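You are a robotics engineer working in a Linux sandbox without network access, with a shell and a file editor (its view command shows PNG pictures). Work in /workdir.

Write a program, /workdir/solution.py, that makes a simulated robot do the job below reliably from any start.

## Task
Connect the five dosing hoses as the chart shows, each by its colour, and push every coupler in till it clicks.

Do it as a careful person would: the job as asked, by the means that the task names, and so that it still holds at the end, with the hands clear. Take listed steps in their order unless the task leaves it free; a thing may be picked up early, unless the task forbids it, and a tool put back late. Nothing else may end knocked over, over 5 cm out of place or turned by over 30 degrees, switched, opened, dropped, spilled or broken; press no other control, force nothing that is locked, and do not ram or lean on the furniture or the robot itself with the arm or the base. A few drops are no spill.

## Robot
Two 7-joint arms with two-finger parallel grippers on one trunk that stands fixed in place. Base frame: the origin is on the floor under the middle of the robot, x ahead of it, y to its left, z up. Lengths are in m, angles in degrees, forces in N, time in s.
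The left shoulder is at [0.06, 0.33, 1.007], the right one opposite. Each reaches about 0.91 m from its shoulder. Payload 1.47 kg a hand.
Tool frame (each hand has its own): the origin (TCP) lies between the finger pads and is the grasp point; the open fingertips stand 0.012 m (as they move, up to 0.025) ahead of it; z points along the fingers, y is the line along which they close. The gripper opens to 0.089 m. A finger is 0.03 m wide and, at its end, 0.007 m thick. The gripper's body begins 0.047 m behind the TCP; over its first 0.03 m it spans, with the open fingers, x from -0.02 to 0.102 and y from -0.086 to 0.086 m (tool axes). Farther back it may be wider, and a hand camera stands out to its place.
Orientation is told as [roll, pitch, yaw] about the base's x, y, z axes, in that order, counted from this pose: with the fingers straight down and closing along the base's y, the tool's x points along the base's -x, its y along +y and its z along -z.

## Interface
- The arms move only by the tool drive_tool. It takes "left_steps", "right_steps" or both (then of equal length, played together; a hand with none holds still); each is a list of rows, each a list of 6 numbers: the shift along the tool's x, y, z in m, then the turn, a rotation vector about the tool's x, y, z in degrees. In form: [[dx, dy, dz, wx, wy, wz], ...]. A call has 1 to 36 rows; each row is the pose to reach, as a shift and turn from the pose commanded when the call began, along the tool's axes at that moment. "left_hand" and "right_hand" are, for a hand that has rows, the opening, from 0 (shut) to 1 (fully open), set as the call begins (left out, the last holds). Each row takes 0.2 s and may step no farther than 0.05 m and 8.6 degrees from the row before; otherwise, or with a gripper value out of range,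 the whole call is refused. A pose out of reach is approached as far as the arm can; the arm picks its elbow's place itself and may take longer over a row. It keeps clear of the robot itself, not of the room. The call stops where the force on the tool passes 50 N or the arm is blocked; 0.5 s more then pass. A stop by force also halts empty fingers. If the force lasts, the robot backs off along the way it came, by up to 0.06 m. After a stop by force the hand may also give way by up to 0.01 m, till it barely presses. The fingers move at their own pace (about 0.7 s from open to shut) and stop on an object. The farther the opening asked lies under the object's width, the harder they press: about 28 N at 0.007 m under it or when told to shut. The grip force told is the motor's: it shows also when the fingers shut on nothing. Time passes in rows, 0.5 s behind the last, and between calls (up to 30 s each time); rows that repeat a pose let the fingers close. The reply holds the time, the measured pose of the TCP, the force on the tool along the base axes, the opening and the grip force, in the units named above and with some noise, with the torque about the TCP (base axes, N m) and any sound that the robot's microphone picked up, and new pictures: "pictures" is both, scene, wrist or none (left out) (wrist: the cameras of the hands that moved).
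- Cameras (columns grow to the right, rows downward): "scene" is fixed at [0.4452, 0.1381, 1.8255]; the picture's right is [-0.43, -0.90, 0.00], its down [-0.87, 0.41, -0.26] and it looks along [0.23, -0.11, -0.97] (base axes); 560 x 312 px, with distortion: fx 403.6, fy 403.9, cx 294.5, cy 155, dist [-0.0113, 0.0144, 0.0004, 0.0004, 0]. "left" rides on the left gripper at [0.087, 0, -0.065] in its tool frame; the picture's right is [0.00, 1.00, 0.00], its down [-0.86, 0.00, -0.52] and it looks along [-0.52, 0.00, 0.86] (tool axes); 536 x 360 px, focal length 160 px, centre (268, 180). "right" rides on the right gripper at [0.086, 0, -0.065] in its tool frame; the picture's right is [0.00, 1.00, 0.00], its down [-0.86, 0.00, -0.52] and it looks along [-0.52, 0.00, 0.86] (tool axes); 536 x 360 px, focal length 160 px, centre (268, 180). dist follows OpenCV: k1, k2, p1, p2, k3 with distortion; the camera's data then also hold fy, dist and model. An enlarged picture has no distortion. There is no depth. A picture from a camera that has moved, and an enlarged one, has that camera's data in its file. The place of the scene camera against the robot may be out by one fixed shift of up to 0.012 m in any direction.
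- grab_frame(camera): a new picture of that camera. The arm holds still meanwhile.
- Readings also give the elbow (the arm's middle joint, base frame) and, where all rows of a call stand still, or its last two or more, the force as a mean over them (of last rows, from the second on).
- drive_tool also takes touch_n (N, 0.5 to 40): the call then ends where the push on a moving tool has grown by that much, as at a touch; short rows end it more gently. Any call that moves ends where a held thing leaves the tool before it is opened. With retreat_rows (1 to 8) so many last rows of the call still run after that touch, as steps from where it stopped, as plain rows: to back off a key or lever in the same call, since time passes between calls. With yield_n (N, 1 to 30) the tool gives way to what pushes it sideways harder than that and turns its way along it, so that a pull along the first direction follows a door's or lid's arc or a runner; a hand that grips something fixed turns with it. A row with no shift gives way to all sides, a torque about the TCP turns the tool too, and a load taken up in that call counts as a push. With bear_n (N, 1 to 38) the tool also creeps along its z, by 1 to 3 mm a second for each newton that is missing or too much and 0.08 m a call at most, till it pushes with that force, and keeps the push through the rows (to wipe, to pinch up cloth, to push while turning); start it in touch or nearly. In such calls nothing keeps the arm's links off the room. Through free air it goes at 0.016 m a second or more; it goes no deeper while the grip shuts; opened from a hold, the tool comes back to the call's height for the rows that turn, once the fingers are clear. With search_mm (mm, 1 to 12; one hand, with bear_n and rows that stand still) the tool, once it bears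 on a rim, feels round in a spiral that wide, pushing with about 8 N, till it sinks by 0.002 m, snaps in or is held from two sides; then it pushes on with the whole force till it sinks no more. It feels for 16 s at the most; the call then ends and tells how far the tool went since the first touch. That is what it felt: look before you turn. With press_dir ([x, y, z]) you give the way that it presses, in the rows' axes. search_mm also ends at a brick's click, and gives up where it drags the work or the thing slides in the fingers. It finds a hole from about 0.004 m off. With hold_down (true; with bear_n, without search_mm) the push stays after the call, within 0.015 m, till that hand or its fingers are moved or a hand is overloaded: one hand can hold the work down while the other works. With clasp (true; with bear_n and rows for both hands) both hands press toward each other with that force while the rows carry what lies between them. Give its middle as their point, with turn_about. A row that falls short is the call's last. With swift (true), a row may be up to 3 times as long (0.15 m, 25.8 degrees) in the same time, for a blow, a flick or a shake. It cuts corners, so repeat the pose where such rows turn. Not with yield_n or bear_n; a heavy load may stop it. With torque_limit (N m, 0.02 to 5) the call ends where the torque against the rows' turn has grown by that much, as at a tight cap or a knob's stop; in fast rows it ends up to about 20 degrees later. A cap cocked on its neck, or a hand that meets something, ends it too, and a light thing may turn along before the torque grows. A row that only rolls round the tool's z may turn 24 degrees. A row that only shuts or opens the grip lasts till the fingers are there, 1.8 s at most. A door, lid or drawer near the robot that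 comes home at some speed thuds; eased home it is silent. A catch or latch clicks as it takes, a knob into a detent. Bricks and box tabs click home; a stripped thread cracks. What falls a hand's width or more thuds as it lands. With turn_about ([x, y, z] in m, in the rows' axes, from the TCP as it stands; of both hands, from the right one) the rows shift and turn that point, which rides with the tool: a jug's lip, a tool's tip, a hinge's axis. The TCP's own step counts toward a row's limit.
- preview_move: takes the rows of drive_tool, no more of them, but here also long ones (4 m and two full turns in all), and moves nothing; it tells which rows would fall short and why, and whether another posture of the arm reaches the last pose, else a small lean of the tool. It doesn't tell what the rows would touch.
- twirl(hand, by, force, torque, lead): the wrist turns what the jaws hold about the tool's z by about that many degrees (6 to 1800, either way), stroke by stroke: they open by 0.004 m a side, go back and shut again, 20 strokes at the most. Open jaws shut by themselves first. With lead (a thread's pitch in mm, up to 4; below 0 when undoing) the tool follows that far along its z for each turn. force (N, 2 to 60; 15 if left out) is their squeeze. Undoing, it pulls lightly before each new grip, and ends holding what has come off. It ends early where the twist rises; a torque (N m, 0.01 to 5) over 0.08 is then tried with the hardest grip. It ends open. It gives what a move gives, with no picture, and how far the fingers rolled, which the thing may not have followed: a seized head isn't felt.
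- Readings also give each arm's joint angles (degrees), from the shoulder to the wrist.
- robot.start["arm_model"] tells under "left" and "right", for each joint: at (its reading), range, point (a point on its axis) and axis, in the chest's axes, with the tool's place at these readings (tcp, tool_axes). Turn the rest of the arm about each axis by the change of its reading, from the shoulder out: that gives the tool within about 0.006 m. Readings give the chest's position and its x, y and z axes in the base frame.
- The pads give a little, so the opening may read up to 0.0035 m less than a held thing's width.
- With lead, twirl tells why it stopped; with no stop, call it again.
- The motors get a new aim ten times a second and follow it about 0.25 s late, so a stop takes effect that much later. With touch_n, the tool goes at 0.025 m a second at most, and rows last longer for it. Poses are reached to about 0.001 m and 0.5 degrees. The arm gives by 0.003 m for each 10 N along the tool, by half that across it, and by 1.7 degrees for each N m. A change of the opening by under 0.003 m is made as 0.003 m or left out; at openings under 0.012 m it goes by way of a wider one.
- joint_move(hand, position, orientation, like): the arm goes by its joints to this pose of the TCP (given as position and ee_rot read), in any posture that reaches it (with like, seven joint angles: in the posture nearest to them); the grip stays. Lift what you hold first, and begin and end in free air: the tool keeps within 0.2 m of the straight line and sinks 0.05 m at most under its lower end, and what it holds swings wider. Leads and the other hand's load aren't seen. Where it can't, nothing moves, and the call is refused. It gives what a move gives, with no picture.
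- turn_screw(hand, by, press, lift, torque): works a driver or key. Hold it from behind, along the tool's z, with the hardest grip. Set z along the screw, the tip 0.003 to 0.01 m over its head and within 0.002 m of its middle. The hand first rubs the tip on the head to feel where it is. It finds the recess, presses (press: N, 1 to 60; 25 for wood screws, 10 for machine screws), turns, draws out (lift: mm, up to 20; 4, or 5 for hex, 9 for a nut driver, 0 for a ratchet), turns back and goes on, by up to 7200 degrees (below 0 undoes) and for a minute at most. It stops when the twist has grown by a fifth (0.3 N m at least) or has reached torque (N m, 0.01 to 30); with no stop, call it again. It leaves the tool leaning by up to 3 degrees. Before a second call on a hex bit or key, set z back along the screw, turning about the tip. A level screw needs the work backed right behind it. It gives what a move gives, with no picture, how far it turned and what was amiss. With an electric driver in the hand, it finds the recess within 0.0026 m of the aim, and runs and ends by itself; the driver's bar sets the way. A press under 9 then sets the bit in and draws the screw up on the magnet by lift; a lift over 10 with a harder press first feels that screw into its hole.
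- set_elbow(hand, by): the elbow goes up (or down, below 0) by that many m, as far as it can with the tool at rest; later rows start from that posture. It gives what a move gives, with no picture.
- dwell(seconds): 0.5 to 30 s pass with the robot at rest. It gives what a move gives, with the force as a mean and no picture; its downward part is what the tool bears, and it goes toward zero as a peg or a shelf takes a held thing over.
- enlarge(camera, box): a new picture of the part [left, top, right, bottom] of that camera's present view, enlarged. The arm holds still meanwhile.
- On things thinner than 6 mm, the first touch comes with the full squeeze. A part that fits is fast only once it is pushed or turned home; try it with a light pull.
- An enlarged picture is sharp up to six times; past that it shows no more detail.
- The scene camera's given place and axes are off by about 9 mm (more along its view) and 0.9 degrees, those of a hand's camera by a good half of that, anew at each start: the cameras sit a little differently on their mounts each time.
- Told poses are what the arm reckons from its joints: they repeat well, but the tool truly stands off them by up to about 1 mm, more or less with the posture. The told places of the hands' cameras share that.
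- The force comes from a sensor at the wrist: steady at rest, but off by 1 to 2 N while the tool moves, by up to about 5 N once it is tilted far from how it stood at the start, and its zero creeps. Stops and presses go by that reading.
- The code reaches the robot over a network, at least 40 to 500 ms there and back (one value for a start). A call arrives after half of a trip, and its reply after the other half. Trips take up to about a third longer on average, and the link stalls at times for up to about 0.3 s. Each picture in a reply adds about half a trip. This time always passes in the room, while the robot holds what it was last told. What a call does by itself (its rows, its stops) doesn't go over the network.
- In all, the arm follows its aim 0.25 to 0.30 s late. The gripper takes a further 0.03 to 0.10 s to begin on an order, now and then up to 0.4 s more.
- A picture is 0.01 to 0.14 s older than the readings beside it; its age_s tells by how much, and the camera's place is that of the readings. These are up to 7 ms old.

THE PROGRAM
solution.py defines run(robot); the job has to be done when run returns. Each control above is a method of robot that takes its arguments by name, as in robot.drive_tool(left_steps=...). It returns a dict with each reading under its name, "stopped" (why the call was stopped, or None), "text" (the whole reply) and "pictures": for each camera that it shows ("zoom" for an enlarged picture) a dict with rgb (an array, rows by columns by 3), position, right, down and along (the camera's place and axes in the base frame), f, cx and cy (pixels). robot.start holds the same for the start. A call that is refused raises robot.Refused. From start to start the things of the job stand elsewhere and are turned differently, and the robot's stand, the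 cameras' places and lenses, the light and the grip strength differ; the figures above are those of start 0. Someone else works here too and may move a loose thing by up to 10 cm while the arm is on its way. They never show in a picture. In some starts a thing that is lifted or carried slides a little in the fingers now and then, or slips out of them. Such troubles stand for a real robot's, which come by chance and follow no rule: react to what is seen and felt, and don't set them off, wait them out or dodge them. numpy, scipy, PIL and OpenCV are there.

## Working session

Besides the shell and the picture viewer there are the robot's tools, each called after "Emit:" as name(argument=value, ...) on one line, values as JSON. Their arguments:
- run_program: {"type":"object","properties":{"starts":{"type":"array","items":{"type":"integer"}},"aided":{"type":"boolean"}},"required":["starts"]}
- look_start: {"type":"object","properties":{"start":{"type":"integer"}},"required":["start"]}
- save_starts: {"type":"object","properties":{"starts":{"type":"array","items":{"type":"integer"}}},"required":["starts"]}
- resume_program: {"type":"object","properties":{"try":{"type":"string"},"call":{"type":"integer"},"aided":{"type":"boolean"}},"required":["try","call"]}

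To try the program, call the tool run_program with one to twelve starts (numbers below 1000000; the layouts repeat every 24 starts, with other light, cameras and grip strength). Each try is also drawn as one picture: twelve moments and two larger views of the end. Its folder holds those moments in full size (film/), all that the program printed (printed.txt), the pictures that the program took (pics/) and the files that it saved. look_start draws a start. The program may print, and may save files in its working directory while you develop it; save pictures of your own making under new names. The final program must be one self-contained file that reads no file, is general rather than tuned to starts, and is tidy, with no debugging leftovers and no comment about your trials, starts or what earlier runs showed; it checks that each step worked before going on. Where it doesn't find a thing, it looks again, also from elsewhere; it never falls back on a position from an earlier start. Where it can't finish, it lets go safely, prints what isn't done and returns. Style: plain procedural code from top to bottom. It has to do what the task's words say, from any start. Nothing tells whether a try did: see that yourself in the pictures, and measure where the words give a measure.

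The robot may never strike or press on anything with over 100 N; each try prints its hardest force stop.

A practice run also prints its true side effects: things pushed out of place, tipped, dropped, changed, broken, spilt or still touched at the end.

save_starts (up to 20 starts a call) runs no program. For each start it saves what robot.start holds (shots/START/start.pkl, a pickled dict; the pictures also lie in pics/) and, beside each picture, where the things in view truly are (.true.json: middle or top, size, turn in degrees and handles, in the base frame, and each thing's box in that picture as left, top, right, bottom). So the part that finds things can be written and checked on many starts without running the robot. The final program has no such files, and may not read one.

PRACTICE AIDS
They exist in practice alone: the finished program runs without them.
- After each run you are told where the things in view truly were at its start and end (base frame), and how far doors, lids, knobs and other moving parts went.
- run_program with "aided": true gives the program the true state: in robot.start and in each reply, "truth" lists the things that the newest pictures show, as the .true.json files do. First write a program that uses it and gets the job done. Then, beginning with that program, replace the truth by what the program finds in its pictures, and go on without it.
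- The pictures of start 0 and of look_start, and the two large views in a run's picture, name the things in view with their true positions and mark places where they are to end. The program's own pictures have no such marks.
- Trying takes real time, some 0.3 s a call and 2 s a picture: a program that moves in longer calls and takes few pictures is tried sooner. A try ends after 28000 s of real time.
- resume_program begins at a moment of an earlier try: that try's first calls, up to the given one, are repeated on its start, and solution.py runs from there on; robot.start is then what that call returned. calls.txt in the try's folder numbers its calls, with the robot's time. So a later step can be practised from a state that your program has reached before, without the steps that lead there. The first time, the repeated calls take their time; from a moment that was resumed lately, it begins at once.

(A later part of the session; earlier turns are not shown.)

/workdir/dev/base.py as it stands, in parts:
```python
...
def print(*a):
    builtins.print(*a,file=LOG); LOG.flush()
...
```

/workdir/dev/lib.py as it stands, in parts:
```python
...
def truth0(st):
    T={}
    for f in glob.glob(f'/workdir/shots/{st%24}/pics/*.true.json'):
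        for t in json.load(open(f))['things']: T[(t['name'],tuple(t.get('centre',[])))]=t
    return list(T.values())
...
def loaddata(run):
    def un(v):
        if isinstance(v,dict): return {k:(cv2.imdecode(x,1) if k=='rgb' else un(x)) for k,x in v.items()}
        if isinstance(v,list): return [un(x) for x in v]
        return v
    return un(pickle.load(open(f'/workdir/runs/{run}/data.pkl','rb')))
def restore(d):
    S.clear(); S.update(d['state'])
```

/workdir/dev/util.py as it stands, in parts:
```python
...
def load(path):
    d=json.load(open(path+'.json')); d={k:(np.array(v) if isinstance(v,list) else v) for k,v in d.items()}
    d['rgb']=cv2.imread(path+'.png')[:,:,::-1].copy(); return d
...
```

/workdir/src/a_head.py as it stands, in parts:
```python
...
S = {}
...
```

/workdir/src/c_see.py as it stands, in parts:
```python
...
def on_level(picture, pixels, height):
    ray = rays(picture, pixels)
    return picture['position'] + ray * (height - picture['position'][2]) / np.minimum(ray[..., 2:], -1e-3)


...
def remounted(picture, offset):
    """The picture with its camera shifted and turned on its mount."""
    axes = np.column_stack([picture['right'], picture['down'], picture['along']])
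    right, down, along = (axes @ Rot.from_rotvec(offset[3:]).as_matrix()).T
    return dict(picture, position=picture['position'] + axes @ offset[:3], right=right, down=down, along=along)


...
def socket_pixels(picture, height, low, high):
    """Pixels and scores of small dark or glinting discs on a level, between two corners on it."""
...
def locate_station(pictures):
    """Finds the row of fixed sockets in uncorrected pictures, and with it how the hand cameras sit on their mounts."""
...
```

```bash
cd /workdir && cat src/c_see.py
```

```text
# ---------------------------------------------------------------- pictures

def project(picture, points):
    offset = np.asarray(points, float) - picture['position']
    depth = np.maximum(offset @ picture['along'], 1e-3)
    return np.stack([picture['cx'] - 0.5 + picture['f'] * (offset @ picture['right']) / depth,
                     picture['cy'] - 0.5 + picture['f'] * (offset @ picture['down']) / depth], -1)


def rays(picture, pixels):
    """Directions through pixels, each one metre deep along the view."""
    slopes = (np.asarray(pixels, float) + 0.5 - [picture['cx'], picture['cy']]) / picture['f']
    return picture['along'] + slopes[..., :1] * picture['right'] + slopes[..., 1:] * picture['down']


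def on_level(picture, pixels, height):
    ray = rays(picture, pixels)
    return picture['position'] + ray * (height - picture['position'][2]) / np.minimum(ray[..., 2:], -1e-3)


def sample(image, pixels):
    """Values of an image at pixels, zero outside of it."""
    return ndimage.map_coordinates(image, [pixels[..., 1], pixels[..., 0]], order=1, output=np.float32)


def in_view(picture, point, margin=5):
    size = np.array(picture['rgb'].shape[1::-1])
    return bool(np.all(np.abs(project(picture, point) - size / 2) < size / 2 - margin))


def remounted(picture, offset):
    """The picture with its camera shifted and turned on its mount."""
    axes = np.column_stack([picture['right'], picture['down'], picture['along']])
    right, down, along = (axes @ Rot.from_rotvec(offset[3:]).as_matrix()).T
    return dict(picture, position=picture['position'] + axes @ offset[:3], right=right, down=down, along=along)


def colour_cast(rgb):
    pixels = rgb[::4, ::4].reshape(-1, 3).astype(np.float32) + 1
    greys = pixels[(pixels.max(1) > 110) & (pixels.max(1) < 246) & (pixels.min(1) > 0.75 * pixels.max(1))]
    return np.median(greys / greys.mean(1, keepdims=True), 0) if len(greys) > 100 else np.ones(3, np.float32)


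def wide_picture(hand, corrected=True):
    picture = dict(S['robot'].grab_frame(camera=hand)['pictures'][hand], hand=hand)
    S['cast'][hand] = picture['cast'] = colour_cast(picture['rgb'])
    S['lens'][hand] = picture, tool_pose(hand)
    return remounted(picture, S['mount'][hand]) if corrected else picture


def close_picture(hand, point, zoom):
    """An enlarged picture around a point in the room."""
    last, (old_place, old_frame) = S['lens'][hand]
    place, frame = tool_pose(hand)
    column, row = project(remounted(last, S['mount'][hand]), old_place + old_frame @ frame.T @ (point - place))
    height, width = last['rgb'].shape[:2]
    left = int(np.clip(column - width / zoom / 2, 0, width - width / zoom))
    top = int(np.clip(row - height / zoom / 2, 0, height - height / zoom))
    reply = S['robot'].enlarge(camera=hand, box=[left, top, left + int(width / zoom), top + int(height / zoom)])
    return remounted(dict(reply['pictures']['zoom'], hand=hand, cast=S['cast'][hand]), S['mount'][hand])


def colour_mask(picture, hues):
    if 'hsv' not in picture:
        balanced = cv2.GaussianBlur(picture['rgb'] / (255 * picture['cast']), (0, 0), 0.6).astype(np.float32)
        picture['hsv'] = cv2.cvtColor(balanced, cv2.COLOR_RGB2HSV)
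    hue, saturation, value = np.moveaxis(picture['hsv'], 2, 0)
    return ((hue - hues[0]) % 360 < hues[1] - hues[0]) & (saturation > 0.29) & (saturation * value > 0.05)


def patch(picture, point, size=200, grain=0.0005):
    """The picture redrawn as if its camera looked straight at a point, with a fixed size of pixel there."""
    along = unit(point - picture['position'])
    right = unit(np.cross(picture['down'], along))
    view = dict(position=picture['position'], along=along, right=right, down=np.cross(along, right), cx=size / 2,
                cy=size / 2, f=np.linalg.norm(point - picture['position']) / grain, grain=grain, cast=picture['cast'])
    pixels = project(picture, view['position'] + rays(view, np.moveaxis(np.mgrid[:size, :size][::-1], 0, 2)))
    return dict(view, rgb=cv2.remap(picture['rgb'], pixels.astype(np.float32), None, cv2.INTER_CUBIC))


# ---------------------------------------------------------------- sockets

def socket_pixels(picture, height, low, high):
    """Pixels and scores of small dark or glinting discs on a level, between two corners on it."""
    xs, ys = np.meshgrid(np.arange(low[0], high[0], 0.001), np.arange(low[1], high[1], 0.001), indexing='ij')
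    pixels = project(picture, np.stack([xs, ys, np.full_like(xs, height)], -1)).astype(np.float32)
    grey = cv2.remap(picture['rgb'], pixels, None, cv2.INTER_CUBIC).max(2).astype(np.float32)
    core, soft = cv2.GaussianBlur(grey, (0, 0), 1.4), cv2.GaussianBlur(grey, (0, 0), 0.8)
    ring = np.stack([np.roll(soft, np.round(7 * np.array([np.cos(t), np.sin(t)])).astype(int), (0, 1))
                     for t in np.arange(12) * np.pi / 6])
    darkest, usual, brightest = ring.min(0), np.median(ring, 0), ring.max(0)
    score = (np.maximum(darkest - core, core - brightest) - 0.3 * (brightest - darkest)) / (np.maximum(usual, core) + 25)
    peaks = (score == ndimage.maximum_filter(score, 9)) & (score > 0.12)
    di, dj = np.mgrid[-6:7, -6:7]
    found = []
    for i, j in np.argwhere(peaks[8:-8, 8:-8]) + 8:
        share = (grey[i - 6:i + 7, j - 6:j + 7] - usual[i, j]) / (core[i, j] - usual[i, j])
        weight = np.clip(share - 0.35, 0, 0.5) * (di ** 2 + dj ** 2 <= 36) + 1e-9
        shift = 0.001 * np.array([(weight * di).sum(), (weight * dj).sum()]) / weight.sum()
        spot = np.array([xs[i, j] + shift[0], ys[i, j] + shift[1], height])
        if angle_between(picture['position'] - spot, Z) < 60:
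            found.append([*project(picture, spot), score[i, j]])
    return np.reshape(found, (-1, 3))


def locate_station(pictures):
    """Finds the row of fixed sockets in uncorrected pictures, and with it how the hand cameras sit on their mounts."""
    spots = [socket_pixels(picture, 0.8, (0.6, -0.7), (0.9, 0.45))[:, :2] for picture in pictures]
    best = (0, None)
    for height in np.arange(0.70, 0.785, 0.01):
        feet = np.vstack([on_level(picture, pixels, height + socket[2]) - socket
                          for picture, pixels in zip(pictures, spots) for socket in FIXED_SOCKETS])
        votes = [np.exp(-np.sum((feet - foot) ** 2, 1) / 0.009 ** 2).sum() for foot in feet]
        if votes and max(votes) > best[0]:
            best = max(votes), feet[np.argmax(votes)]
    if best[1] is None:
        return False

    def unpack(values):
        mounts = {'left': values[4:10], 'right': values[10:16]}
        views = [remounted(picture, mounts[picture['hand']]) for picture in pictures]
        return values[:3] + FIXED_SOCKETS @ turn(Z, np.degrees(values[3])).T, mounts, views

    def misses(values):
        sockets, _, views = unpack(values)
        seen = [(project(views[k], sockets[i]) - pixel) / 0.3 for k, i, pixel in sights]
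        return np.r_[np.ravel(seen), values[3] / 0.02, values[4:] / np.tile(np.repeat([0.005, 0.006], 3), 2)]

    values = np.r_[best[1], np.zeros(13)]
    for tolerance in (0.018, 0.006, 0.0025):
        sockets, mounts, views = unpack(values)
        sights = []
        for k, i in np.ndindex(len(views), len(sockets)):
            gaps = np.linalg.norm(on_level(views[k], spots[k], sockets[i, 2]) - sockets[i], axis=1)
            if len(gaps) and gaps.min() < tolerance:
                sights.append((k, i, spots[k][gaps.argmin()]))
        values = least_squares(misses, values, loss='soft_l1', x_scale=0.001, max_nfev=40).x
    seen_by = np.bincount([k for k, _, _ in sights], minlength=len(pictures))
    good_views = [picture['hand'] for picture, count in zip(pictures, seen_by) if count >= 2]
    if len({i for _, i, _ in sights}) < 7 or min(good_views.count(picture['hand']) for picture in pictures) < 3:
        return False
    S['foot'] = values[:3]
    S['sockets'][2:], S['mount'], _ = unpack(values)
    return True


def can_socket(picture, colour):
    """The socket in the white cap of the can of this colour, or None."""
    height, foot = S['foot'][2] + CAN_HEIGHT, S['foot']
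    paint = colour_mask(picture, CAN_COLOURS[colour]).astype(np.float32)
    white = (picture['hsv'][..., 1] < 0.22).astype(np.float32) * (picture['hsv'][..., 2] > 0.35)
    circle = turn(Z, np.arange(0, 360, 15.0)) @ X
    best = (0.0, None)
    for *pixel, score in socket_pixels(picture, height, foot[:2] + [-0.2, 0.45], foot[:2] + [0.25, 1.0]):
        spot = on_level(picture, pixel, height)
        cap = sample(white, project(picture, spot + 0.015 * circle)).mean()
        can = sample(paint, project(picture, spot + 0.036 * circle - 0.022 * Z)).mean()
        if cap > 0.8 and can > 0.4 and score > best[0]:
            best = score, spot
    return best[1]


# ---------------------------------------------------------------- the chart

def read_chart(picture):
    """For each colour its two sockets, counted from the left: the chart's lines as they leave the row of terminals."""
    labels = sum((k + 1) * colour_mask(picture, hues).astype(np.uint8) for k, hues in enumerate(HUES.values()))
    height, width = labels.shape
    votes = {}
    for slope in np.arange(-0.3, 0.3, 0.012):
        sheared = cv2.warpAffine(labels, np.array([[1, 0, 0], [-slope, 1, slope * width / 2]]), (width, height),
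                                 flags=cv2.INTER_NEAREST)
        for row in sheared[np.all([(sheared == k + 1).any(1) for k in range(len(HUES))], 0)]:
            edges = np.flatnonzero(np.diff(row, prepend=0, append=0))
            strokes = [(row[a], (a + b) / 2) for a, b in zip(edges[:-1], edges[1:]) if row[a] and 2 <= b - a <= 12]
            for k in range(len(strokes) - 9):
                colours, columns = zip(*strokes[k:k + 10])
                gaps = np.diff(columns)
                if all(colours.count(c) == 2 for c in colours) and gaps.max() < 2 * gaps.min():
                    votes[colours] = votes.get(colours, 0) + 1
    order = max(votes, key=votes.get, default=None)
    if order is None or votes[order] < max(4, 0.8 * sum(votes.values())):
        return None
    return {colour: [i for i, c in enumerate(order) if c == k + 1] for k, colour in enumerate(HUES)}


# ---------------------------------------------------------------- couplers

def ring(radius, along, count=6):
    angles = np.arange(count) * 2 * np.pi / count
    return np.column_stack([radius * np.cos(angles), radius * np.sin(angles), np.full(count, along)])


BODY = np.vstack([ring(0.0058, BODY_BACK), ring(CORNER_RADIUS, BODY_BACK + 0.0037), ring(CORNER_RADIUS, BODY_FRONT - 0.0003)])
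FERRULE = np.vstack([ring(0.005, BODY_BACK, 8), ring(0.005, FERRULE_END, 8)])
NOSE = np.vstack([ring(0.004, BODY_FRONT, 8), ring(0.004, NOSE_END, 8)])
HOSE_STUB = np.vstack([ring(0.003, FERRULE_END, 8), ring(0.003, FERRULE_END - 0.016, 8)])


def axes_along(axis):
    """Axes for a coupler, the last toward its nose."""
    across = unit(np.cross(Z + 1e-6 * X, axis))
    return np.column_stack([np.cross(across, axis), across, axis])


def coupler_patch(picture, centre, colour):
    view = patch(picture, centre)
    mask = cv2.morphologyEx(colour_mask(view, HUES[colour]).astype(np.uint8), cv2.MORPH_CLOSE, np.ones((3, 3)))
    inside, outside = (cv2.distanceTransform(m, cv2.DIST_L2, 5) for m in (mask, 1 - mask))
    depth = np.clip(inside - outside + 0.5 - mask, -30, 30) * view['grain']
    return dict(view, mask=mask > 0, depth=cv2.GaussianBlur(depth, (0, 0), 1))


def silhouette(view, centre, axes, parts):
    """An image of convex parts of a coupler, painted in the given order with the given values."""
    image = np.zeros(view['mask'].shape, np.uint8)
    for corners, value in parts:
        outline = cv2.convexHull(np.round(8 * project(view, centre + corners @ axes.T)).astype(np.int32))
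        cv2.fillConvexPoly(image, outline, value, shift=3)
    return image


def likeness(view, centre, axes):
    """How well a coupler so placed explains the colour in and just around its outline, from 0 to 1."""
    parts = [(NOSE, 0), (BODY, 1), (FERRULE, 0), (HOSE_STUB, 1)]
    drawn = silhouette(view, centre, axes, parts if axes[:, 2] @ view['along'] > 0 else parts[::-1])
    around = cv2.dilate(drawn, np.ones((15, 15), np.uint8)) > 0
    return (view['mask'] & (drawn > 0)).sum() / max(1, ((view['mask'] & around) | (drawn > 0)).sum())


def outline_points(view, centre, axes):
    """Points of the hexagon, in its own axes, that lie on its free outline."""
    hull = BODY[cv2.convexHull(project(view, centre + BODY @ axes.T).astype(np.float32), returnPoints=False)[:, 0]]
    points = np.vstack([np.linspace(a, b, 2 + int(np.linalg.norm(b - a) / 0.004))[:-1]
                        for a, b in zip(hull, np.roll(hull, -1, 0))])
    behind = axes[:, 2] @ view['along'] > 0
    cover = silhouette(view, centre, axes, [(FERRULE, 1), (HOSE_STUB, 1)] if behind else [(NOSE, 1), (HOSE_STUB, 1)])
    return points[sample(cv2.dilate(cover, np.ones((3, 3), np.uint8)), project(view, centre + points @ axes.T)) < 0.5]


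def fit_outline(views, centre, axes, trust_axes, shifts, turns):
    """Moves a coupler till its outline lies on the colour's edge; shifts and turns tell how far it may well be off."""
    def moved(values):
        return centre + trust_axes @ values[:3], Rot.from_rotvec(trust_axes @ values[3:]).as_matrix() @ axes

    def misses(values):
        place, turned = moved(values)
        edges = [sample(view['depth'], project(view, place + points @ turned.T)) for view, points in zip(views, outlines)]
        edges = np.concatenate(edges) / 0.0006
        return np.r_[np.sign(edges) * np.sqrt(np.log1p(edges ** 2)), values / spread]

    def slopes(values):
        return np.column_stack([(misses(values + step) - misses(values - step)) / (2 * step.sum())
                                for step in np.diag([1e-4] * 3 + [6e-3] * 3)])

    spread, values = np.r_[shifts, np.radians(turns)], np.zeros(6)
    for _ in range(3):
        outlines = [outline_points(view, *moved(values)) for view in views]
        values = least_squares(misses, values, slopes, x_scale=[0.001] * 3 + [0.06] * 3, max_nfev=8).x
    place, turned = moved(values)
    return dict(centre=place, axes=turned, axis=turned[:, 2], match=np.mean([likeness(v, place, turned) for v in views]))


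def measure_coupler(pictures, colour, centre):
    """The pose of a coupler of this colour near a point, from pictures taken at different places."""
    views = [coupler_patch(picture, centre, colour) for picture in pictures]
    steps = np.arange(150) + 0.5
    heights = 1 - 2 * steps / len(steps)
    ways = np.column_stack([np.sqrt(1 - heights ** 2) * np.array([np.cos(2.4 * steps), np.sin(2.4 * steps)])[i]
                            for i in range(2)] + [heights])
    scores = np.array([sum(likeness(view, centre + 0.003 * way, axes_along(way)) for view in views) for way in ways])
    first = ways[scores.argmax()]
    second = ways[np.where(angle_between(ways, first) > 50, scores, 0).argmax()]
    fits = [fit_outline(views, centre + 0.003 * way, axes_along(way), np.eye(3), [0.01] * 3, [40] * 3)
            for way in (first, second)]
    best = max(fits, key=lambda fit: fit['match'])
    rolled = fit_outline(views, best['centre'], turn(best['axis'], 30) @ best['axes'], np.eye(3), [0.01] * 3, [40] * 3)
    return max(best, rolled, key=lambda fit: fit['match'])


def thick_spots(picture, colour):
    """Pixels where this colour is thicker than a hose and thinner than a can, with half the thickness in pixels."""
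    mask = cv2.resize(colour_mask(picture, HUES[colour]).astype(np.uint8), None, fx=2, fy=2)
    thickness = cv2.distanceTransform(cv2.morphologyEx(mask, cv2.MORPH_CLOSE, np.ones((3, 3))), cv2.DIST_L2, 5) / 2
    expected = FLAT_RADIUS * picture['f'] / (picture['position'][2] - S['foot'][2])
    smooth = cv2.GaussianBlur(thickness ** 2, (0, 0), 1.6 * expected)
    peaks = (smooth == cv2.dilate(smooth, np.ones((int(4 * expected),) * 2))) & (smooth > 0)
    peaks = np.argwhere(peaks & (thickness > 0.3 * expected) & (thickness < 3 * expected))
    return (peaks[:, ::-1] - 0.5) / 2, thickness[peaks[:, 0], peaks[:, 1]]


def could_be_loose(point):
    low, high = S['foot'] + TABLE
    return (np.all(point > low - [0.08, 0.06, 0.05]) and np.all(point < high + [-0.2, 0.02, 0.22])
            and box_distance(point, fixture_boxes()) > 0.002
            and all(np.linalg.norm(point - S['sockets'][i] - 0.016 * Z) > 0.014 for i in S['plugged']))


def coupler_spots(pictures, colour):
    """Places where pictures from at least two sides show a loose lump of this colour, the best seen first."""
    spots = [(k, ray, half / picture['f']) for k, picture in enumerate(pictures)
             for pixels, halves in [thick_spots(picture, colour)] for ray, half in zip(rays(picture, pixels), halves)]
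    crossings = []
    for n, (k, ray, half) in enumerate(spots):
        for j, other, other_half in spots[:n]:
            if j != k and 12 < angle_between(ray, other) < 110:
                eye, other_eye = pictures[k]['position'], pictures[j]['position']
                depths = np.linalg.lstsq(np.column_stack([ray, -other]), other_eye - eye, rcond=None)[0]
                a, b, radii = eye + depths[0] * ray, other_eye + depths[1] * other, depths * [half, other_half]
                if np.linalg.norm(a - b) < 0.007 and 0.0048 < radii.min() and radii.max() < 0.014:
                    crossings.append((a + b) / 2)
    crossings = np.reshape([point for point in crossings if could_be_loose(point)], (-1, 3))
    found = []
    while len(crossings):
        close = np.linalg.norm(crossings[:, None] - crossings, axis=2) < 0.01
        found.append(np.median(crossings[close[close.sum(1).argmax()]], 0))
        crossings = crossings[np.linalg.norm(crossings - found[-1], axis=1) > 0.02]
    return found
```

```bash
cd /workdir && cat src/d_task.py dev/hook.py dev/x1.py dev/lib.py dev/fake.py dev/mk.sh
```

```text
# ---------------------------------------------------------------- looking round

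def survey_station():
    """Each hand looks at the sockets from several sides, till the row is found and its camera is checked against it."""
    pictures = []
    for hand in ('right', 'left'):
        use(hand)
        side = SIDE[hand]
        middle = S['foot'][1] + 0.57 if hand == 'left' else -0.2
        for shift in (0.0, 0.1, -0.1, None):
            if shift is None:
                raise RuntimeError('the sockets of the dosing station were not found')
            for x, y, z, pitch, roll in ((0.62, -0.06, 1.0, 0, -95), (0.62, 0.06, 1.0, 0, 85),
                                         (0.66, -0.03, 1.02, 25, 0), (0.6, -0.06, 0.96, 72, 0)):
                place = np.array([x, middle + side * (y + shift), z])
                travel(hand, place, facing(hand, place, pitch) @ turn(Z, -side * roll))
                pictures.append(wide_picture(hand, corrected=False))
            if locate_station(pictures):
                break
        if hand == 'right':
            survey_chart()
    return [remounted(picture, S['mount'][picture['hand']]) for picture in pictures]


def survey_chart():
    for y, back, zoom in ((0.25, 0.13, 1.6), (0.35, 0.15, 1.6), (0.12, 0.15, 1.6), (0.25, 0.2, 1.2)):
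        place = S['foot'] + [-back, y, 0.24]
        travel('right', place, facing('right', place, 66))
        S['chart'] = read_chart(close_picture('right', S['foot'] + [0.22, y, 0.19], zoom))
        if S['chart']:
            return
    raise RuntimeError('the chart could not be read')


def survey_cans():
    """Finds the sockets of both cans, each in two pictures that agree; returns the pictures."""
    use('left')
    pictures, seen = [], {colour: [] for colour in CAN_COLOURS}
    for x, y in ((-0.10, 0.74), (-0.17, 0.72), (-0.12, 0.62), (-0.12, 0.84), (-0.05, 0.70), (-0.21, 0.80)):
        place = S['foot'] + [x, y, 0.30]
        travel('left', place, facing('left', place, 25))
        pictures.append(wide_picture('left'))
        for i, colour in enumerate(CAN_COLOURS):
            spot = can_socket(pictures[-1], colour) if colour in seen else None
            if spot is not None and any(np.linalg.norm(spot - other) < 0.004 for other in seen[colour]):
                S['sockets'][i] = (spot + min(seen.pop(colour), key=lambda other: np.linalg.norm(spot - other))) / 2
            elif spot is not None:
                seen[colour].append(spot)
        if not seen:
            break
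    return pictures


def look_at(hand, point):
    """Wide and enlarged pictures of a place, from in front and from above."""
    wide, close = [], []
    for back, up, pitch in ((0.18, 0.12, 24), (0.05, 0.17, 21)):
        start = np.array([min(point[0], S['foot'][0] + 0.02) - back, point[1], max(point[2], S['foot'][2]) + up])
        places = start + np.outer(np.arange(12), 0.02 * Z)
        frames = np.array([facing(hand, place, pitch) for place in places])
        good = (inverse(hand, places, frames)[1] < 0.6) & (np.min(hand_clearance(places, frames, PICK_GAP), 0) > 0.04)
        travel(hand, places[good.argmax()], frames[good.argmax()])
        wide.append(wide_picture(hand))
        close.append(close_picture(hand, point, 3.5))
    return wide, close


def begin(robot):
    S.clear()
    S.update(robot=robot, now=dict(robot.start), arm_model=robot.start['arm_model'], plugged={}, cast={}, lens={},
             chest=np.array(robot.start['chest position']), sockets=np.full((10, 3), np.nan),
             mount={hand: np.zeros(6) for hand in SIDE})


# ======== development hooks
import pickle, time, traceback, builtins
np.set_printoptions(precision=4, suppress=True, linewidth=220)
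LOG = open('log.txt', 'w')
DATA = []
def log(*a):
    builtins.print('%6.1f' % S.get('now', {}).get('clock', 0), *a, file=LOG); LOG.flush()
def slim(p):
    return {k: v for k, v in p.items() if k != 'hsv'}
class Spy:
    def __init__(s, r): s.r = r; s.start = r.start; s.Refused = r.Refused; s.n = 0
    def __getattr__(s, name):
        def call(**kw):
            s.n += 1
            try: r = getattr(s.r, name)(**kw)
            except s.r.Refused as e:
                log('#%d' % s.n, name, 'REFUSED', e); raise
            if r.get('truth'): S['truth'] = r['truth']
            if name in ('grab_frame', 'enlarge'): log('#%d' % s.n, name, kw.get('box', '')); return r
            h = kw.get('hand') or ('left' if 'left_steps' in kw else 'right')
            opt = {k: (round(v, 2) if isinstance(v, float) else v) for k, v in kw.items() if k in ('touch_n', 'bear_n', 'search_mm', 'left_hand', 'right_hand')}
            ex = [l[:90] for l in r['text'].split('\n') if l.startswith('heard') or 'first touch' in l]
            dq = '' if 'like' not in kw else 'dq %d' % np.abs(np.array(kw['like']) - r[h + '_joint angles']).max()
            log('#%d' % s.n, name[:5], h[0], opt or '', r[h + '_position'], np.round(r[h + '_joint angles']).astype(int), dq, 'F', r[h + '_ft_force'], 'gap', r[h + '_finger_gap'], (r['stopped'] or '')[:100], ex or '')
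            return r
        return call
def true_couplers(colour):
    T = S.get('truth') or []
    ends = [np.array(c) for t in T if t['name'] == colour + ' dosing hose' for c in t.get('corners', [])]
    out = []
    for t in T:
        if t['name'] == colour + ' coupler':
            c = np.array(t['centre']); e = [x for x in ends if abs(np.linalg.norm(x - c) - 0.023) < 0.002]
            out.append(dict(centre=c, tilt=t.get('tilt'), axis=unit(c - e[0]) if e else None))
    return out
def keep(kind, **kw):
    DATA.append(dict(kind=kind, truth=S.get('truth'), state={k: S.get(k) for k in ('foot', 'mount')} | dict(sockets=S['sockets'].copy(), plugged=dict(S['plugged'])), **kw))
def dump():
    def pack(v):
            return {k: (cv2.imencode('.png', x)[1] if k == 'rgb' else pack(x)) for k, x in v.items() if k not in ('hsv', 'truth_')}
        if isinstance(v, (list, tuple)): return [pack(x) for x in v]
        return v
    pickle.dump(pack(DATA), open('data.pkl', 'wb'))
def run(robot):
    begin(Spy(robot))
    try:
        P = survey_station(); log('foot', S['foot'], S['mount'], S['chart'])
        P += survey_cans(); log('cans', S['sockets'][:2])
        keep('survey', pictures=P)
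        print(S['foot'], S['sockets'][:2, :2].ravel(), S['chart'])
        for c, hand, k in (('purple', 'left', 1), ('green', 'right', -1)):
            sp = [p for p in coupler_spots(P, c) if abs(p[2] - S['foot'][2] - 0.008) < 0.007][:2]
            log(c, sp)
            p = max(sp, key=lambda p: k * p[1])
            use(hand); set_gap(hand, PICK_GAP)
            wide, close = look_at(hand, p)
            glide(hand, p + [-0.05, 0, 0.1]) if hand == 'right' else None
            close.append(close_picture(hand, p, 6))
            keep('look', colour=c, wide=wide, close=close, guess=p)
    except Exception:
        log(traceback.format_exc()); print(traceback.format_exc()[-300:])
    dump()
for _f in ('a_head','b_move','c_see','d_task'):
    import os
    if os.path.exists(f'/workdir/src/{_f}.py'): exec(compile(open(f'/workdir/src/{_f}.py').read(),f'/workdir/src/{_f}.py','exec'))
import pickle,time,json,glob,sys
np.set_printoptions(precision=4,suppress=True,linewidth=200)
def truth0(st):
    T={}
    for f in glob.glob(f'/workdir/shots/{st%24}/pics/*.true.json'):
        for t in json.load(open(f))['things']: T[(t['name'],tuple(t.get('centre',[])))]=t
    return list(T.values())
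def loadpic(path,cast=None):
    d=json.load(open(path+'.json')); d={k:(np.array(v) if isinstance(v,list) else v) for k,v in d.items()}
    d['rgb']=cv2.imread(path+'.png')[:,:,::-1].copy(); d['cast']=colour_cast(d['rgb']) if cast is None else cast; return d
def draw(view,fit,s=2):
    im=cv2.resize(view['rgb'][:,:,::-1],None,fx=s,fy=s,interpolation=cv2.INTER_CUBIC)
    cs,_=cv2.findContours(cv2.resize(view['mask'].astype(np.uint8),None,fx=s,fy=s,interpolation=0),cv2.RETR_LIST,cv2.CHAIN_APPROX_NONE)
    cv2.drawContours(im,cs,-1,(255,255,255),1)
    for part,c in ((BODY,(255,0,255)),(FERRULE,(255,255,0)),(NOSE,(0,160,255))):
        p=((project(view,fit['centre']+part@fit['axes'].T)+0.5)*s-0.5)
        cv2.polylines(im,[cv2.convexHull(np.round(p*8).astype(np.int32))],True,c,1,shift=3)
    cv2.putText(im,'%.2f'%likeness(view,fit['centre'],fit['axes']),(3,14),0,0.5,(0,255,255))
    return im
def grid(ims,cols,out):
    ims=list(ims)
    while len(ims)%cols: ims.append(np.zeros_like(ims[0]))
    cv2.imwrite(out,np.vstack([np.hstack(ims[i:i+cols]) for i in range(0,len(ims),cols)]))
def loaddata(run):
    def un(v):
        if isinstance(v,dict): return {k:(cv2.imdecode(x,1) if k=='rgb' else un(x)) for k,x in v.items()}
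        if isinstance(v,list): return [un(x) for x in v]
        return v
    return un(pickle.load(open(f'/workdir/runs/{run}/data.pkl','rb')))
def restore(d):
    S.clear(); S.update(d['state'])
# a kinematic stand-in for the robot, to check motion planning offline
class Fake:
    class Refused(Exception): pass
    def __init__(s, st=0):
        s.start=pickle.load(open(f'/workdir/shots/{st}/start.pkl','rb')); s.verbose=True
    def reply(s,h,q):
        p,R=forward(h,q)[:2]
        r={h+'_position':p[0].tolist(),h+'_ee_rot':Rot.from_matrix(R[0]@TOOL_DOWN).as_euler('xyz',degrees=True).tolist(),h+'_joint angles':list(q),'stopped':None,'text':''}
        return r
    def joint_move(s,hand,position,orientation,like):
        if s.verbose: print('   jm',hand,np.round(position,3),np.round(like).astype(int),'room %.3f'%arm_clearance(hand,np.linspace(S['now'][hand+'_joint angles'],like,15),S['now'][hand+'_finger_gap']).min())
        s.hops=getattr(s,'hops',0)+1
        return s.reply(hand,like)
    def drive_tool(s,**kw):
        h='left' if 'left_steps' in kw else 'right'; row=np.array(kw[h+'_steps'][-1]); p,R=tool_pose(h)
        q,st=inverse(h,p+R@row[:3],R@Rot.from_rotvec(row[3:],degrees=True).as_matrix())
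        if s.verbose: print('   dr',h,np.round(p+R@row[:3],3),np.round(q[0]).astype(int),st)
        r=s.reply(h,q[0])
        if h+'_hand' in kw: r[h+'_finger_gap']=max(0.0185,kw[h+'_hand']*0.089)
        return r
def setup(st=0,dy=0.0):
    begin(Fake(st)); S['foot']=np.array([0.73,-0.415+dy,0.74]); S['sockets'][2:]=S['foot']+FIXED_SOCKETS
    S['sockets'][:2]=[[0.758,0.404+dy,0.896],[0.72,0.258+dy,0.896]]
    S['chart']={'yellow': [0, 2], 'blue': [1, 4], 'red': [3, 6], 'purple': [5, 7], 'green': [8, 9]}
#!/bin/bash
cd /workdir; cat src/a_head.py src/b_move.py src/c_see.py src/d_task.py "$@" > solution.py; python3 -c "import ast;ast.parse(open('solution.py').read())"
```

View /workdir/start0/pics/000_scene.png

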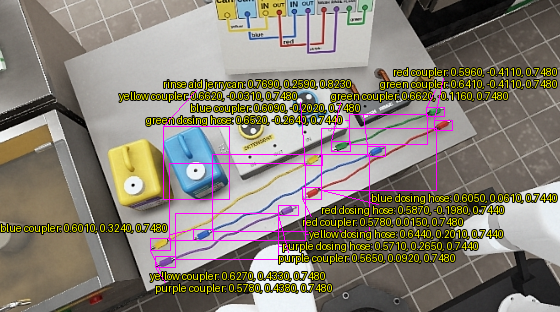

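```bash
cd /workdir && cat dev/t9.py dev/t8.py; ls runs runs/010_start13 runs/007_start0 runs/007_start0/pics; nproc; cat dev/e4.py
```

```text
exec(open('dev/lib.py').read())
def unmount(p,o):
    A=np.column_stack([p['right'],p['down'],p['along']])@Rot.from_rotvec(o[3:]).as_matrix().T
    return dict(p,position=p['position']-A@o[:3],right=A[:,0],down=A[:,1],along=A[:,2])
for st in (6,13,8):
    d=loaddata(f'010_start{st}')[0]; restore(d); print(st,S['foot'])
    for p in d['pictures'][:8]:
        sp=socket_pixels(p,0.8,(0.6,-0.7),(0.9,0.45)); out=''
        for s in S['sockets'][2:]:
            e=on_level(p,sp[:,:2],s[2])-s; n=np.linalg.norm(e,axis=1); i=n.argmin()
            u,v=np.round(sp[i,:2]).astype(int)
            out+=' %+.1f,%+.1f%s(%2d)'%(e[i,0]*1e3,e[i,1]*1e3,'g' if p['rgb'][v,u].max()>170 else 'd',sp[i,2]*100) if n[i]<0.003 else '       -       '
        print(p['hand'][0],out)
exec(open('dev/lib.py').read())
ims=[]
for st in (6,13,8):
    D=loaddata(f'010_start{st}')
    for d in D:
        if d['kind']!='look': continue
        restore(d); c=d['colour']
        sp=coupler_spots(d['wide'],c); p=min(sp,key=lambda p:np.linalg.norm(p-d['guess']))
        t=time.time(); f=measure_coupler(d['close'][:2],c,p)
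        tr=min([np.array(x['centre']) for x in truth0(st) if x['name']==c+' coupler'],key=lambda x:np.linalg.norm(x-f['centre']))
        print(st,c,len(sp),p,f['centre'],((f['centre']-tr)*1000).round(1),f['axis'].round(3),round(f['match'],2),round(time.time()-t,1))
        ims+=[draw(coupler_patch(q,f['centre'],c),f,3)[120:480,120:480] for q in d['close']]
grid(ims,6,'v/m.png')
runs:
003_start0
004_start0
005_start0
006_start0
007_start0
008_start0
008_start15
008_start23
008_start9
009_start11
009_start13
009_start6
009_start8
010_start13
010_start6
010_start8

runs/007_start0:
calls.txt
film
film.png
log.txt
pics
printed.txt
solution.py

runs/007_start0/pics:
000_left.json
000_left.png
000_right.json
000_right.png
000_scene.json
000_scene.png
005_right.json
005_right.png
006_right.json
006_right.png
006_scene.json
006_scene.png
008_scene.json
008_scene.png
009_right.json
009_right.png
009_scene.json
009_scene.png
010_zoom.json
010_zoom.png
012_right.json
012_right.png
014_right.json
014_right.png
014_scene.json
014_scene.png
015_zoom.json
015_zoom.png
016_right.json
016_right.png
017_right.json
017_right.png
019_right.json
019_right.png
019_scene.json
019_scene.png
024_right.json
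024_right.png
025_right.json
025_right.png
025_scene.json
025_scene.png
028_scene.json
028_scene.png
029_right.json
029_right.png
029_scene.json
029_scene.png
030_zoom.json
030_zoom.png
032_right.json
032_right.png
034_right.json
034_right.png
034_scene.json
034_scene.png
035_zoom.json
035_zoom.png
036_right.json
036_right.png
037_right.json
037_right.png
039_right.json
039_right.png
039_scene.json
039_scene.png
041_right.json
041_right.png

runs/010_start13:
calls.txt
data.pkl
film
film.png
log.txt
pics
printed.txt
solution.py
2
def hose(r,col):
    print('   truth',[{k:v for k,v in t.items() if k in('centre','tilt','corners','top_z')} for t in r['truth'] if t['name'].startswith(col)])
def grasp(robot,h,C,u,lean,a,gap=0.028):
    u=unit(u); C=np.array(C); side=np.cross(Z,u); side*=-np.sign(side[0])
    n=Z*np.cos(np.radians(lean))+side*np.sin(np.radians(lean))
    R=toolR(u,n,a); ar=np.radians(a)
    low=0.024*np.cos(ar)+0.015*np.sin(ar); lead=0.015*np.cos(ar)+0.024*np.sin(ar)
    p=C+u*(0.014-0.003-lead)+n*low
    s=1 if (u[1]<0)==(h=='left') else -1
    jm(robot,h,p+n*0.12,R,[0,30,0,100,0,60,90*s])
    go(robot,h,p+n*0.005,R,grip=gap/0.089)
    r=go(robot,h,p-n*0.012,R,step=0.004,touch_n=3); extra(r)
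    r=note(robot.drive_tool(**{h+'_steps':[[0]*6]*3,h+'_hand':0},pictures='wrist')); extra(r)
    q,Rq=pose(r,h); print('closed',r[h+'_finger_gap'],'depth',np.dot(p-q,n),r[h+'_ft_force'])
    r=go(robot,h,q+n*0.08,R,step=0.02,pictures='both')
    return r,R.T@u,R.T@n
def inhand(r,h,col):
    q,Rq=pose(r,h)
    t=min(couplers(r,col),key=lambda t:np.linalg.norm(t['centre']-q))
    c=Rq.T@(t['centre']-q); print('   inhand',np.round(c,4),t['tilt'],r[h+'_finger_gap']); return c
def plug(robot,h,col,S0,a,psi=0,high=0.08):
    c=inhand(S['r'],h,col)
    R=toolR(-Z,-np.array([np.cos(np.radians(psi)),np.sin(np.radians(psi)),0]),a)
    S0=np.array(S0)
    jm(robot,h,S0+Z*high-R@c-[0.06,0,0],R,[0,40,0,110,0,-30,0])
    r=robot.grab_frame(camera='scene'); hose(r,col)
    r=go(robot,h,S0+Z*0.06-R@c,R,pictures='both'); hose(r,col);c=inhand(r,h,col)
    zoom(robot,h,r['pictures'][h],S0+Z*0.03,3)
    r=go(robot,h,S0+Z*0.036-R@c,R,step=0.01)
    r=go(robot,h,S0+Z*0.01-R@c,R,step=0.002,touch_n=4,pictures='wrist'); extra(r); hose(r,col)
    r=note(robot.drive_tool(**{h+'_steps':[[0]*6]*3},bear_n=30,search_mm=8,press_dir=list(R.T@-Z),pictures='both')); extra(r); hose(r,col); inhand(r,h,col)
    print(r[h+'_position'],r[h+'_ft_force'],r['clock'])
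    zoom(robot,'scene',r['pictures']['scene'],S0+Z*0.03,5)
    q,Rq=pose(r,h)
    r=go(robot,h,q+Z*0.004,Rq,step=0.001,touch_n=5,pictures='wrist'); extra(r); hose(r,col)
    r=note(robot.drive_tool(**{h+'_steps':[[0]*6]*3,h+'_hand':0.35},pictures='wrist')); extra(r)
    q,Rq=pose(r,h)
    r=go(robot,h,q-R[:,2]*0.1,R,pictures='both'); hose(r,col)
def run(robot):
    init(robot)
    h='right'
    r,u,n=grasp(robot,h,[0.596,-0.411,0.748],[0.04,-1,0],0,10)
    plug(robot,h,'red',[0.729,-0.2147,0.785],10)
    r,u,n=grasp(robot,h,[0.641,-0.411,0.748],[-0.07,-1,0],0,10)
    plug(robot,h,'green',[0.729,-0.4083,0.81],10)
    jm(robot,h,[0.5,-0.3,0.95],frm(0,20,180))
    robot.grab_frame(camera='right')
```

```bash
cd /workdir && cat > dev/t10.py <<'EOF'
exec(open('dev/lib.py').read())
def unmount(p,o):
    A=np.column_stack([p['right'],p['down'],p['along']])@Rot.from_rotvec(o[3:]).as_matrix().T
    return dict(p,position=p['position']-A@o[:3],right=A[:,0],down=A[:,1],along=A[:,2])
_ls=least_squares
def least_squares(*a,**k):
    r=_ls(*a,**k); print('    nfev',r.nfev,'status',r.status,'cost',round(r.cost,1),'n',(len(r.fun)-13)//2); return r
for st in (6,13,8):
    d=loaddata(f'010_start{st}')[0]; restore(d); print(st,S['foot'],S['mount'])
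    P=[unmount(p,S['mount'][p['hand']]) for p in d['pictures'][:8]]
    t=time.time(); print(locate_station(P),S['foot'],S['mount'],time.time()-t)
    print([ (t['name'],t['centre']) for t in truth0(st) if 'water' in t['name']])
    for p in P:
        p=remounted(p,S['mount'][p['hand']])
        sp=socket_pixels(p,0.8,(0.6,-0.7),(0.9,0.45)); out=''
        for s in S['sockets'][2:]:
            e=on_level(p,sp[:,:2],s[2])-s; n=np.linalg.norm(e,axis=1); i=n.argmin()
            u,v=np.round(sp[i,:2]).astype(int)
            out+=' %+.1f,%+.1f%s(%2d)'%(e[i,0]*1e3,e[i,1]*1e3,'g' if p['rgb'][v,u].max()>170 else 'd',sp[i,2]*100) if n[i]<0.005 else '       -       '
        print(p['hand'][0],out)
EOF
python3 dev/t10.py
```

```text
6 [ 0.731  -0.4145  0.7406] {'left': array([ 0.0001, -0.004 ,  0.0049,  0.0017, -0.0112,  0.0074]), 'right': array([-0.0022,  0.0003,  0.0057, -0.0014, -0.0047,  0.0014])}
    nfev 15 status 4 cost 8.0 n 39
    nfev 2 status 3 cost 8.0 n 39
    nfev 2 status 3 cost 8.0 n 39
True [ 0.731  -0.4145  0.7406] {'left': array([ 0.0001, -0.004 ,  0.0049,  0.0017, -0.0112,  0.0074]), 'right': array([-0.0022,  0.0003,  0.0057, -0.0014, -0.0047,  0.0014])} 0.8352773189544678
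[]
r        -        -0.1,-0.0d(78) -0.1,-0.1d(78) +0.0,-0.2d(77) -0.1,-0.0d(48) +0.1,-0.0d(46) +0.0,-0.0d(38) +0.1,+0.4d(32)
r        -              -              -        -0.5,-0.1d(59) -0.2,+0.0d(52) -0.1,-0.1d(53) +0.1,-0.1d(50)       -       
r  +0.0,+0.3d(79) +0.0,+0.2d(77) -0.1,+0.5d(37)       -              -        -0.1,-0.4d(56) +0.0,-0.0d(58) -0.2,-0.3d(66)
r        -        +0.5,-0.8d(25) -0.1,+0.2d(69) -0.1,+0.2d(73) +0.1,+0.1d(56)       -        +0.1,+0.0d(57) +0.0,-0.1d(64)
l  -0.1,-0.2d(47) -0.1,-0.1d(57) -0.1,-0.0d(66) -0.0,+0.1d(72)       -              -              -              -       
l  +0.2,-0.2d(50) +0.3,+0.1d(39)       -              -              -              -              -              -       
l        -              -        +0.0,-0.1d(56) +0.0,-0.1d(55) +0.2,+0.1d(39) +0.2,-0.1d(38) +0.0,-0.0d(35)       -       
l  -0.2,+0.1d(55) -0.1,+0.2d(50) -0.2,+0.3d(41) +0.0,+0.5d(35) +0.3,+0.8d(17)       -              -              -       
13 [ 0.7281 -0.4154  0.7376] {'left': array([ 0.0065,  0.0006, -0.003 , -0.0035, -0.0121,  0.0095]), 'right': array([-0.0026, -0.001 , -0.0025, -0.0055,  0.002 ,  0.0081])}
    nfev 14 status 2 cost 56.6 n 41
    nfev 2 status 2 cost 56.6 n 41
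    nfev 5 status 2 cost 47.9 n 39
True [ 0.7281 -0.4154  0.7376] {'left': array([ 0.0065,  0.0006, -0.003 , -0.0035, -0.0121,  0.0095]), 'right': array([-0.0026, -0.001 , -0.0025, -0.0055,  0.002 ,  0.0081])} 0.9260351657867432
[]
r        -        -0.3,+0.1d(81) -0.2,-0.0d(81) -0.1,+0.0d(84) +0.0,-0.1d(70) +0.0,-0.1d(68) +0.4,-0.4d(69) +0.6,-0.2d(54)
r        -              -              -        -1.1,-0.9d(81) -0.6,-1.0d(66) -0.7,-1.1d(55) -0.3,-1.2d(39)       -       
r  -0.9,+0.5d(85) -0.6,+0.1d(86) -0.2,-0.1d(43)       -        +0.1,-1.1d(35) +0.5,-0.8d(72) +0.7,-0.8d(72) +1.1,-1.2d(72)
r        -        -2.8,-0.1d(47) -2.5,+0.2d(83) -1.9,+0.0d(85) -1.4,+0.4d(68)       -        -0.8,+0.8d(70) -0.5,+1.2d(73)
l  +1.6,+2.0d(41) +1.2,+0.9d(48) +0.5,+0.2d(60) -0.1,+0.1d(67)       -              -              -              -       
l  +2.6,-0.9d(42) +2.8,-2.5d(31)       -              -              -              -              -              -       
l        -              -        +0.2,-0.7d(47) +0.1,-0.9d(47) -0.2,-0.4d(33) -0.2,-0.1d(32) -0.3,+0.2d(31)       -       
l  +1.3,+1.6d(45) +1.2,+0.6d(41) +1.0,-0.3d(36) +0.8,-0.5d(28) +0.3,-0.2d(16) +0.3,+0.5d(15)       -              -       
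8 [ 0.7324 -0.5158  0.7407] {'left': array([-0.0006, -0.0001,  0.0144, -0.    , -0.0055, -0.0027]), 'right': array([-0.0002, -0.004 , -0.0065, -0.0044, -0.007 , -0.0031])}
    nfev 15 status 4 cost 12.6 n 38
    nfev 6 status 2 cost 12.9 n 41
    nfev 2 status 4 cost 12.9 n 41
True [ 0.7324 -0.5158  0.7407] {'left': array([-0.0006, -0.0001,  0.0144, -0.    , -0.0055, -0.0027]), 'right': array([-0.0002, -0.004 , -0.0065, -0.0044, -0.007 , -0.0031])} 0.9277513027191162
[]
r  +0.4,-0.1d(80) +0.3,-0.4d(78) +0.3,-0.7d(74) +0.2,-0.7d(61) -0.1,-0.2d(39) -0.2,+0.1d(34) +0.2,+0.0d(20)       -       
r        -              -        -0.3,-0.4d(62) -0.1,-0.1d(73) +0.1,+0.1d(46) +0.2,-0.1d(47)       -              -       
r  +0.1,-0.3d(72) -0.1,+0.7g(21)       -              -        -0.0,-0.0d(54) -0.0,+0.1d(56) -0.1,+0.1d(52) -0.2,-0.1d(58)
r  +0.3,-0.1d(58) +0.2,-0.1d(63) +0.2,+0.2d(72) +0.0,+0.2d(74) +0.3,+0.1d(56) +0.4,-0.3d(59) +0.3,-0.4d(56)       -       
l  -0.4,-0.2d(78) -0.3,+0.0d(79) -0.2,+0.1d(79) -0.0,-0.1d(80)       -              -              -              -       
l  +0.2,+0.9d(79) +0.1,+1.2d(73)       -              -              -              -              -              -       
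l        -              -        -0.1,+0.3d(75) -0.1,+0.3d(80) -0.1,+0.1d(62) -0.1,-0.0d(60) -0.1,-0.1d(56)       -       
l  -0.5,+0.3d(78) -0.4,+0.4d(79) -0.3,+0.4d(68) -0.2,+0.2d(65) -0.2,-0.2d(42) -0.0,-0.9d(31)       -              -       
```

```bash
cd /workdir && cat > dev/t11.py <<'EOF'
exec(open('dev/lib.py').read())
for st in (6,13,8):
    d=loaddata(f'010_start{st}')[0]
    for p in (d['pictures'][0],d['pictures'][5]): print(st,{k:v for k,v in p.items() if k not in('rgb','position','right','down','along')},p['rgb'].shape)
for st in range(24):
    s=pickle.load(open(f'shots/{st}/start.pkl','rb'))
    print(st,[(c,round(p['f'],1),p['cx'],p['cy'],p.get('dist'),p['rgb'].shape[:2]) for c,p in s['pictures'].items() if c!='scene'],s['chest position'],s['chest axes'])
EOF
python3 dev/t11.py
```

```text
6 {'f': 159.8, 'cx': 268.0, 'cy': 180.0, 'age_s': 0.086, 'hand': 'right', 'cast': array([1.0359, 1.0111, 0.9532], dtype=float32)} (360, 536, 3)
6 {'f': 159.8, 'cx': 268.0, 'cy': 180.0, 'age_s': 0.093, 'hand': 'left', 'cast': array([1.024 , 1.0022, 0.9738], dtype=float32)} (360, 536, 3)
13 {'f': 159.8, 'cx': 268.0, 'cy': 180.0, 'age_s': 0.054, 'hand': 'right', 'cast': array([1.0353, 0.9934, 0.9683], dtype=float32)} (360, 536, 3)
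13 {'f': 159.8, 'cx': 268.0, 'cy': 180.0, 'age_s': 0.024, 'hand': 'left', 'cast': array([1.0117, 0.9927, 0.9925], dtype=float32)} (360, 536, 3)
8 {'f': 159.8, 'cx': 268.0, 'cy': 180.0, 'age_s': 0.048, 'hand': 'right', 'cast': array([1.0087, 1.0131, 0.9774], dtype=float32)} (360, 536, 3)
8 {'f': 159.8, 'cx': 268.0, 'cy': 180.0, 'age_s': 0.049, 'hand': 'left', 'cast': array([1.003 , 1.0152, 0.9809], dtype=float32)} (360, 536, 3)
0 [('right', 159.8, 268.0, 180.0, None, (360, 536)), ('left', 159.8, 268.0, 180.0, None, (360, 536))] [-0.0, -0.0001, 1.0071] [[1.0, 0.0, 0.0], [0.0, 1.0, 0.0], [0.0, 0.0, 1.0]]
1 [('right', 159.8, 268.0, 180.0, None, (360, 536)), ('left', 159.8, 268.0, 180.0, None, (360, 536))] [0.0, 0.0001, 1.0069] [[1.0, -0.0002, 0.0], [0.0002, 1.0, 0.0], [0.0, 0.0, 1.0]]
2 [('right', 159.8, 268.0, 180.0, None, (360, 536)), ('left', 159.8, 268.0, 180.0, None, (360, 536))] [0.0, 0.0002, 1.0071] [[1.0, 0.0, 0.0], [0.0, 1.0, 0.0], [0.0, 0.0, 1.0]]
3 [('right', 159.8, 268.0, 180.0, None, (360, 536)), ('left', 159.8, 268.0, 180.0, None, (360, 536))] [-0.0001, 0.0, 1.007] [[1.0, -0.0002, 0.0], [0.0002, 1.0, 0.0], [0.0, 0.0, 1.0]]
4 [('right', 159.8, 268.0, 180.0, None, (360, 536)), ('left', 159.8, 268.0, 180.0, None, (360, 536))] [-0.0001, -0.0, 1.0069] [[1.0, 0.0, 0.0], [0.0, 1.0, 0.0], [0.0, 0.0, 1.0]]
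5 [('right', 159.8, 268.0, 180.0, None, (360, 536)), ('left', 159.8, 268.0, 180.0, None, (360, 536))] [-0.0002, 0.0, 1.007] [[1.0, -0.0002, 0.0], [0.0002, 1.0, 0.0], [0.0, 0.0, 1.0]]
6 [('right', 159.8, 268.0, 180.0, None, (360, 536)), ('left', 159.8, 268.0, 180.0, None, (360, 536))] [-0.0, -0.0, 1.007] [[1.0, -0.0002, 0.0], [0.0002, 1.0, 0.0], [0.0, 0.0, 1.0]]
7 [('right', 159.8, 268.0, 180.0, None, (360, 536)), ('left', 159.8, 268.0, 180.0, None, (360, 536))] [-0.0001, -0.0, 1.0071] [[1.0, 0.0, 0.0], [0.0, 1.0, 0.0], [0.0, 0.0, 1.0]]
8 [('right', 159.8, 268.0, 180.0, None, (360, 536)), ('left', 159.8, 268.0, 180.0, None, (360, 536))] [0.0001, 0.0001, 1.007] [[1.0, -0.0002, 0.0], [0.0002, 1.0, 0.0], [0.0, 0.0, 1.0]]
9 [('right', 159.8, 268.0, 180.0, None, (360, 536)), ('left', 159.8, 268.0, 180.0, None, (360, 536))] [-0.0001, -0.0, 1.0069] [[1.0, -0.0002, 0.0], [0.0002, 1.0, 0.0], [0.0, 0.0, 1.0]]
10 [('right', 159.8, 268.0, 180.0, None, (360, 536)), ('left', 159.8, 268.0, 180.0, None, (360, 536))] [0.0001, 0.0001, 1.0069] [[1.0, -0.0002, 0.0], [0.0002, 1.0, 0.0], [0.0, 0.0, 1.0]]
11 [('right', 159.8, 268.0, 180.0, None, (360, 536)), ('left', 159.8, 268.0, 180.0, None, (360, 536))] [-0.0, 0.0001, 1.007] [[1.0, -0.0002, 0.0], [0.0002, 1.0, 0.0], [0.0, 0.0, 1.0]]
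12 [('right', 159.8, 268.0, 180.0, None, (360, 536)), ('left', 159.8, 268.0, 180.0, None, (360, 536))] [0.0001, 0.0001, 1.0071] [[1.0, -0.0002, 0.0], [0.0002, 1.0, 0.0], [0.0, 0.0, 1.0]]
13 [('right', 159.8, 268.0, 180.0, None, (360, 536)), ('left', 159.8, 268.0, 180.0, None, (360, 536))] [-0.0, -0.0, 1.007] [[1.0, -0.0002, 0.0], [0.0002, 1.0, 0.0], [0.0, 0.0, 1.0]]
14 [('right', 159.8, 268.0, 180.0, None, (360, 536)), ('left', 159.8, 268.0, 180.0, None, (360, 536))] [0.0001, -0.0, 1.0069] [[1.0, -0.0002, 0.0], [0.0002, 1.0, 0.0], [0.0, 0.0, 1.0]]
15 [('right', 159.8, 268.0, 180.0, None, (360, 536)), ('left', 159.8, 268.0, 180.0, None, (360, 536))] [0.0, 0.0001, 1.007] [[1.0, -0.0002, 0.0], [0.0002, 1.0, 0.0], [0.0, 0.0, 1.0]]
16 [('right', 159.8, 268.0, 180.0, None, (360, 536)), ('left', 159.8, 268.0, 180.0, None, (360, 536))] [0.0001, 0.0002, 1.0069] [[1.0, -0.0002, 0.0], [0.0002, 1.0, 0.0], [0.0, 0.0, 1.0]]
17 [('right', 159.8, 268.0, 180.0, None, (360, 536)), ('left', 159.8, 268.0, 180.0, None, (360, 536))] [0.0002, 0.0001, 1.007] [[1.0, -0.0002, 0.0], [0.0002, 1.0, 0.0], [0.0, 0.0, 1.0]]
18 [('right', 159.8, 268.0, 180.0, None, (360, 536)), ('left', 159.8, 268.0, 180.0, None, (360, 536))] [0.0, -0.0001, 1.0069] [[1.0, 0.0, 0.0], [0.0, 1.0, 0.0], [0.0, 0.0, 1.0]]
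19 [('right', 159.8, 268.0, 180.0, None, (360, 536)), ('left', 159.8, 268.0, 180.0, None, (360, 536))] [-0.0, -0.0002, 1.0069] [[1.0, -0.0002, 0.0], [0.0002, 1.0, 0.0], [0.0, 0.0, 1.0]]
20 [('right', 159.8, 268.0, 180.0, None, (360, 536)), ('left', 159.8, 268.0, 180.0, None, (360, 536))] [-0.0, -0.0001, 1.0069] [[1.0, -0.0002, 0.0], [0.0002, 1.0, 0.0], [0.0, 0.0, 1.0]]
21 [('right', 159.8, 268.0, 180.0, None, (360, 536)), ('left', 159.8, 268.0, 180.0, None, (360, 536))] [-0.0001, -0.0, 1.0072] [[1.0, -0.0002, 0.0], [0.0002, 1.0, 0.0], [0.0, 0.0, 1.0]]
22 [('right', 159.8, 268.0, 180.0, None, (360, 536)), ('left', 159.8, 268.0, 180.0, None, (360, 536))] [0.0002, -0.0001, 1.007] [[1.0, -0.0002, 0.0], [0.0002, 1.0, 0.0], [0.0, 0.0, 1.0]]
23 [('right', 159.8, 268.0, 180.0, None, (360, 536)), ('left', 159.8, 268.0, 180.0, None, (360, 536))] [-0.0, -0.0001, 1.0071] [[1.0, -0.0002, 0.0], [0.0002, 1.0, 0.0], [0.0, 0.0, 1.0]]
```

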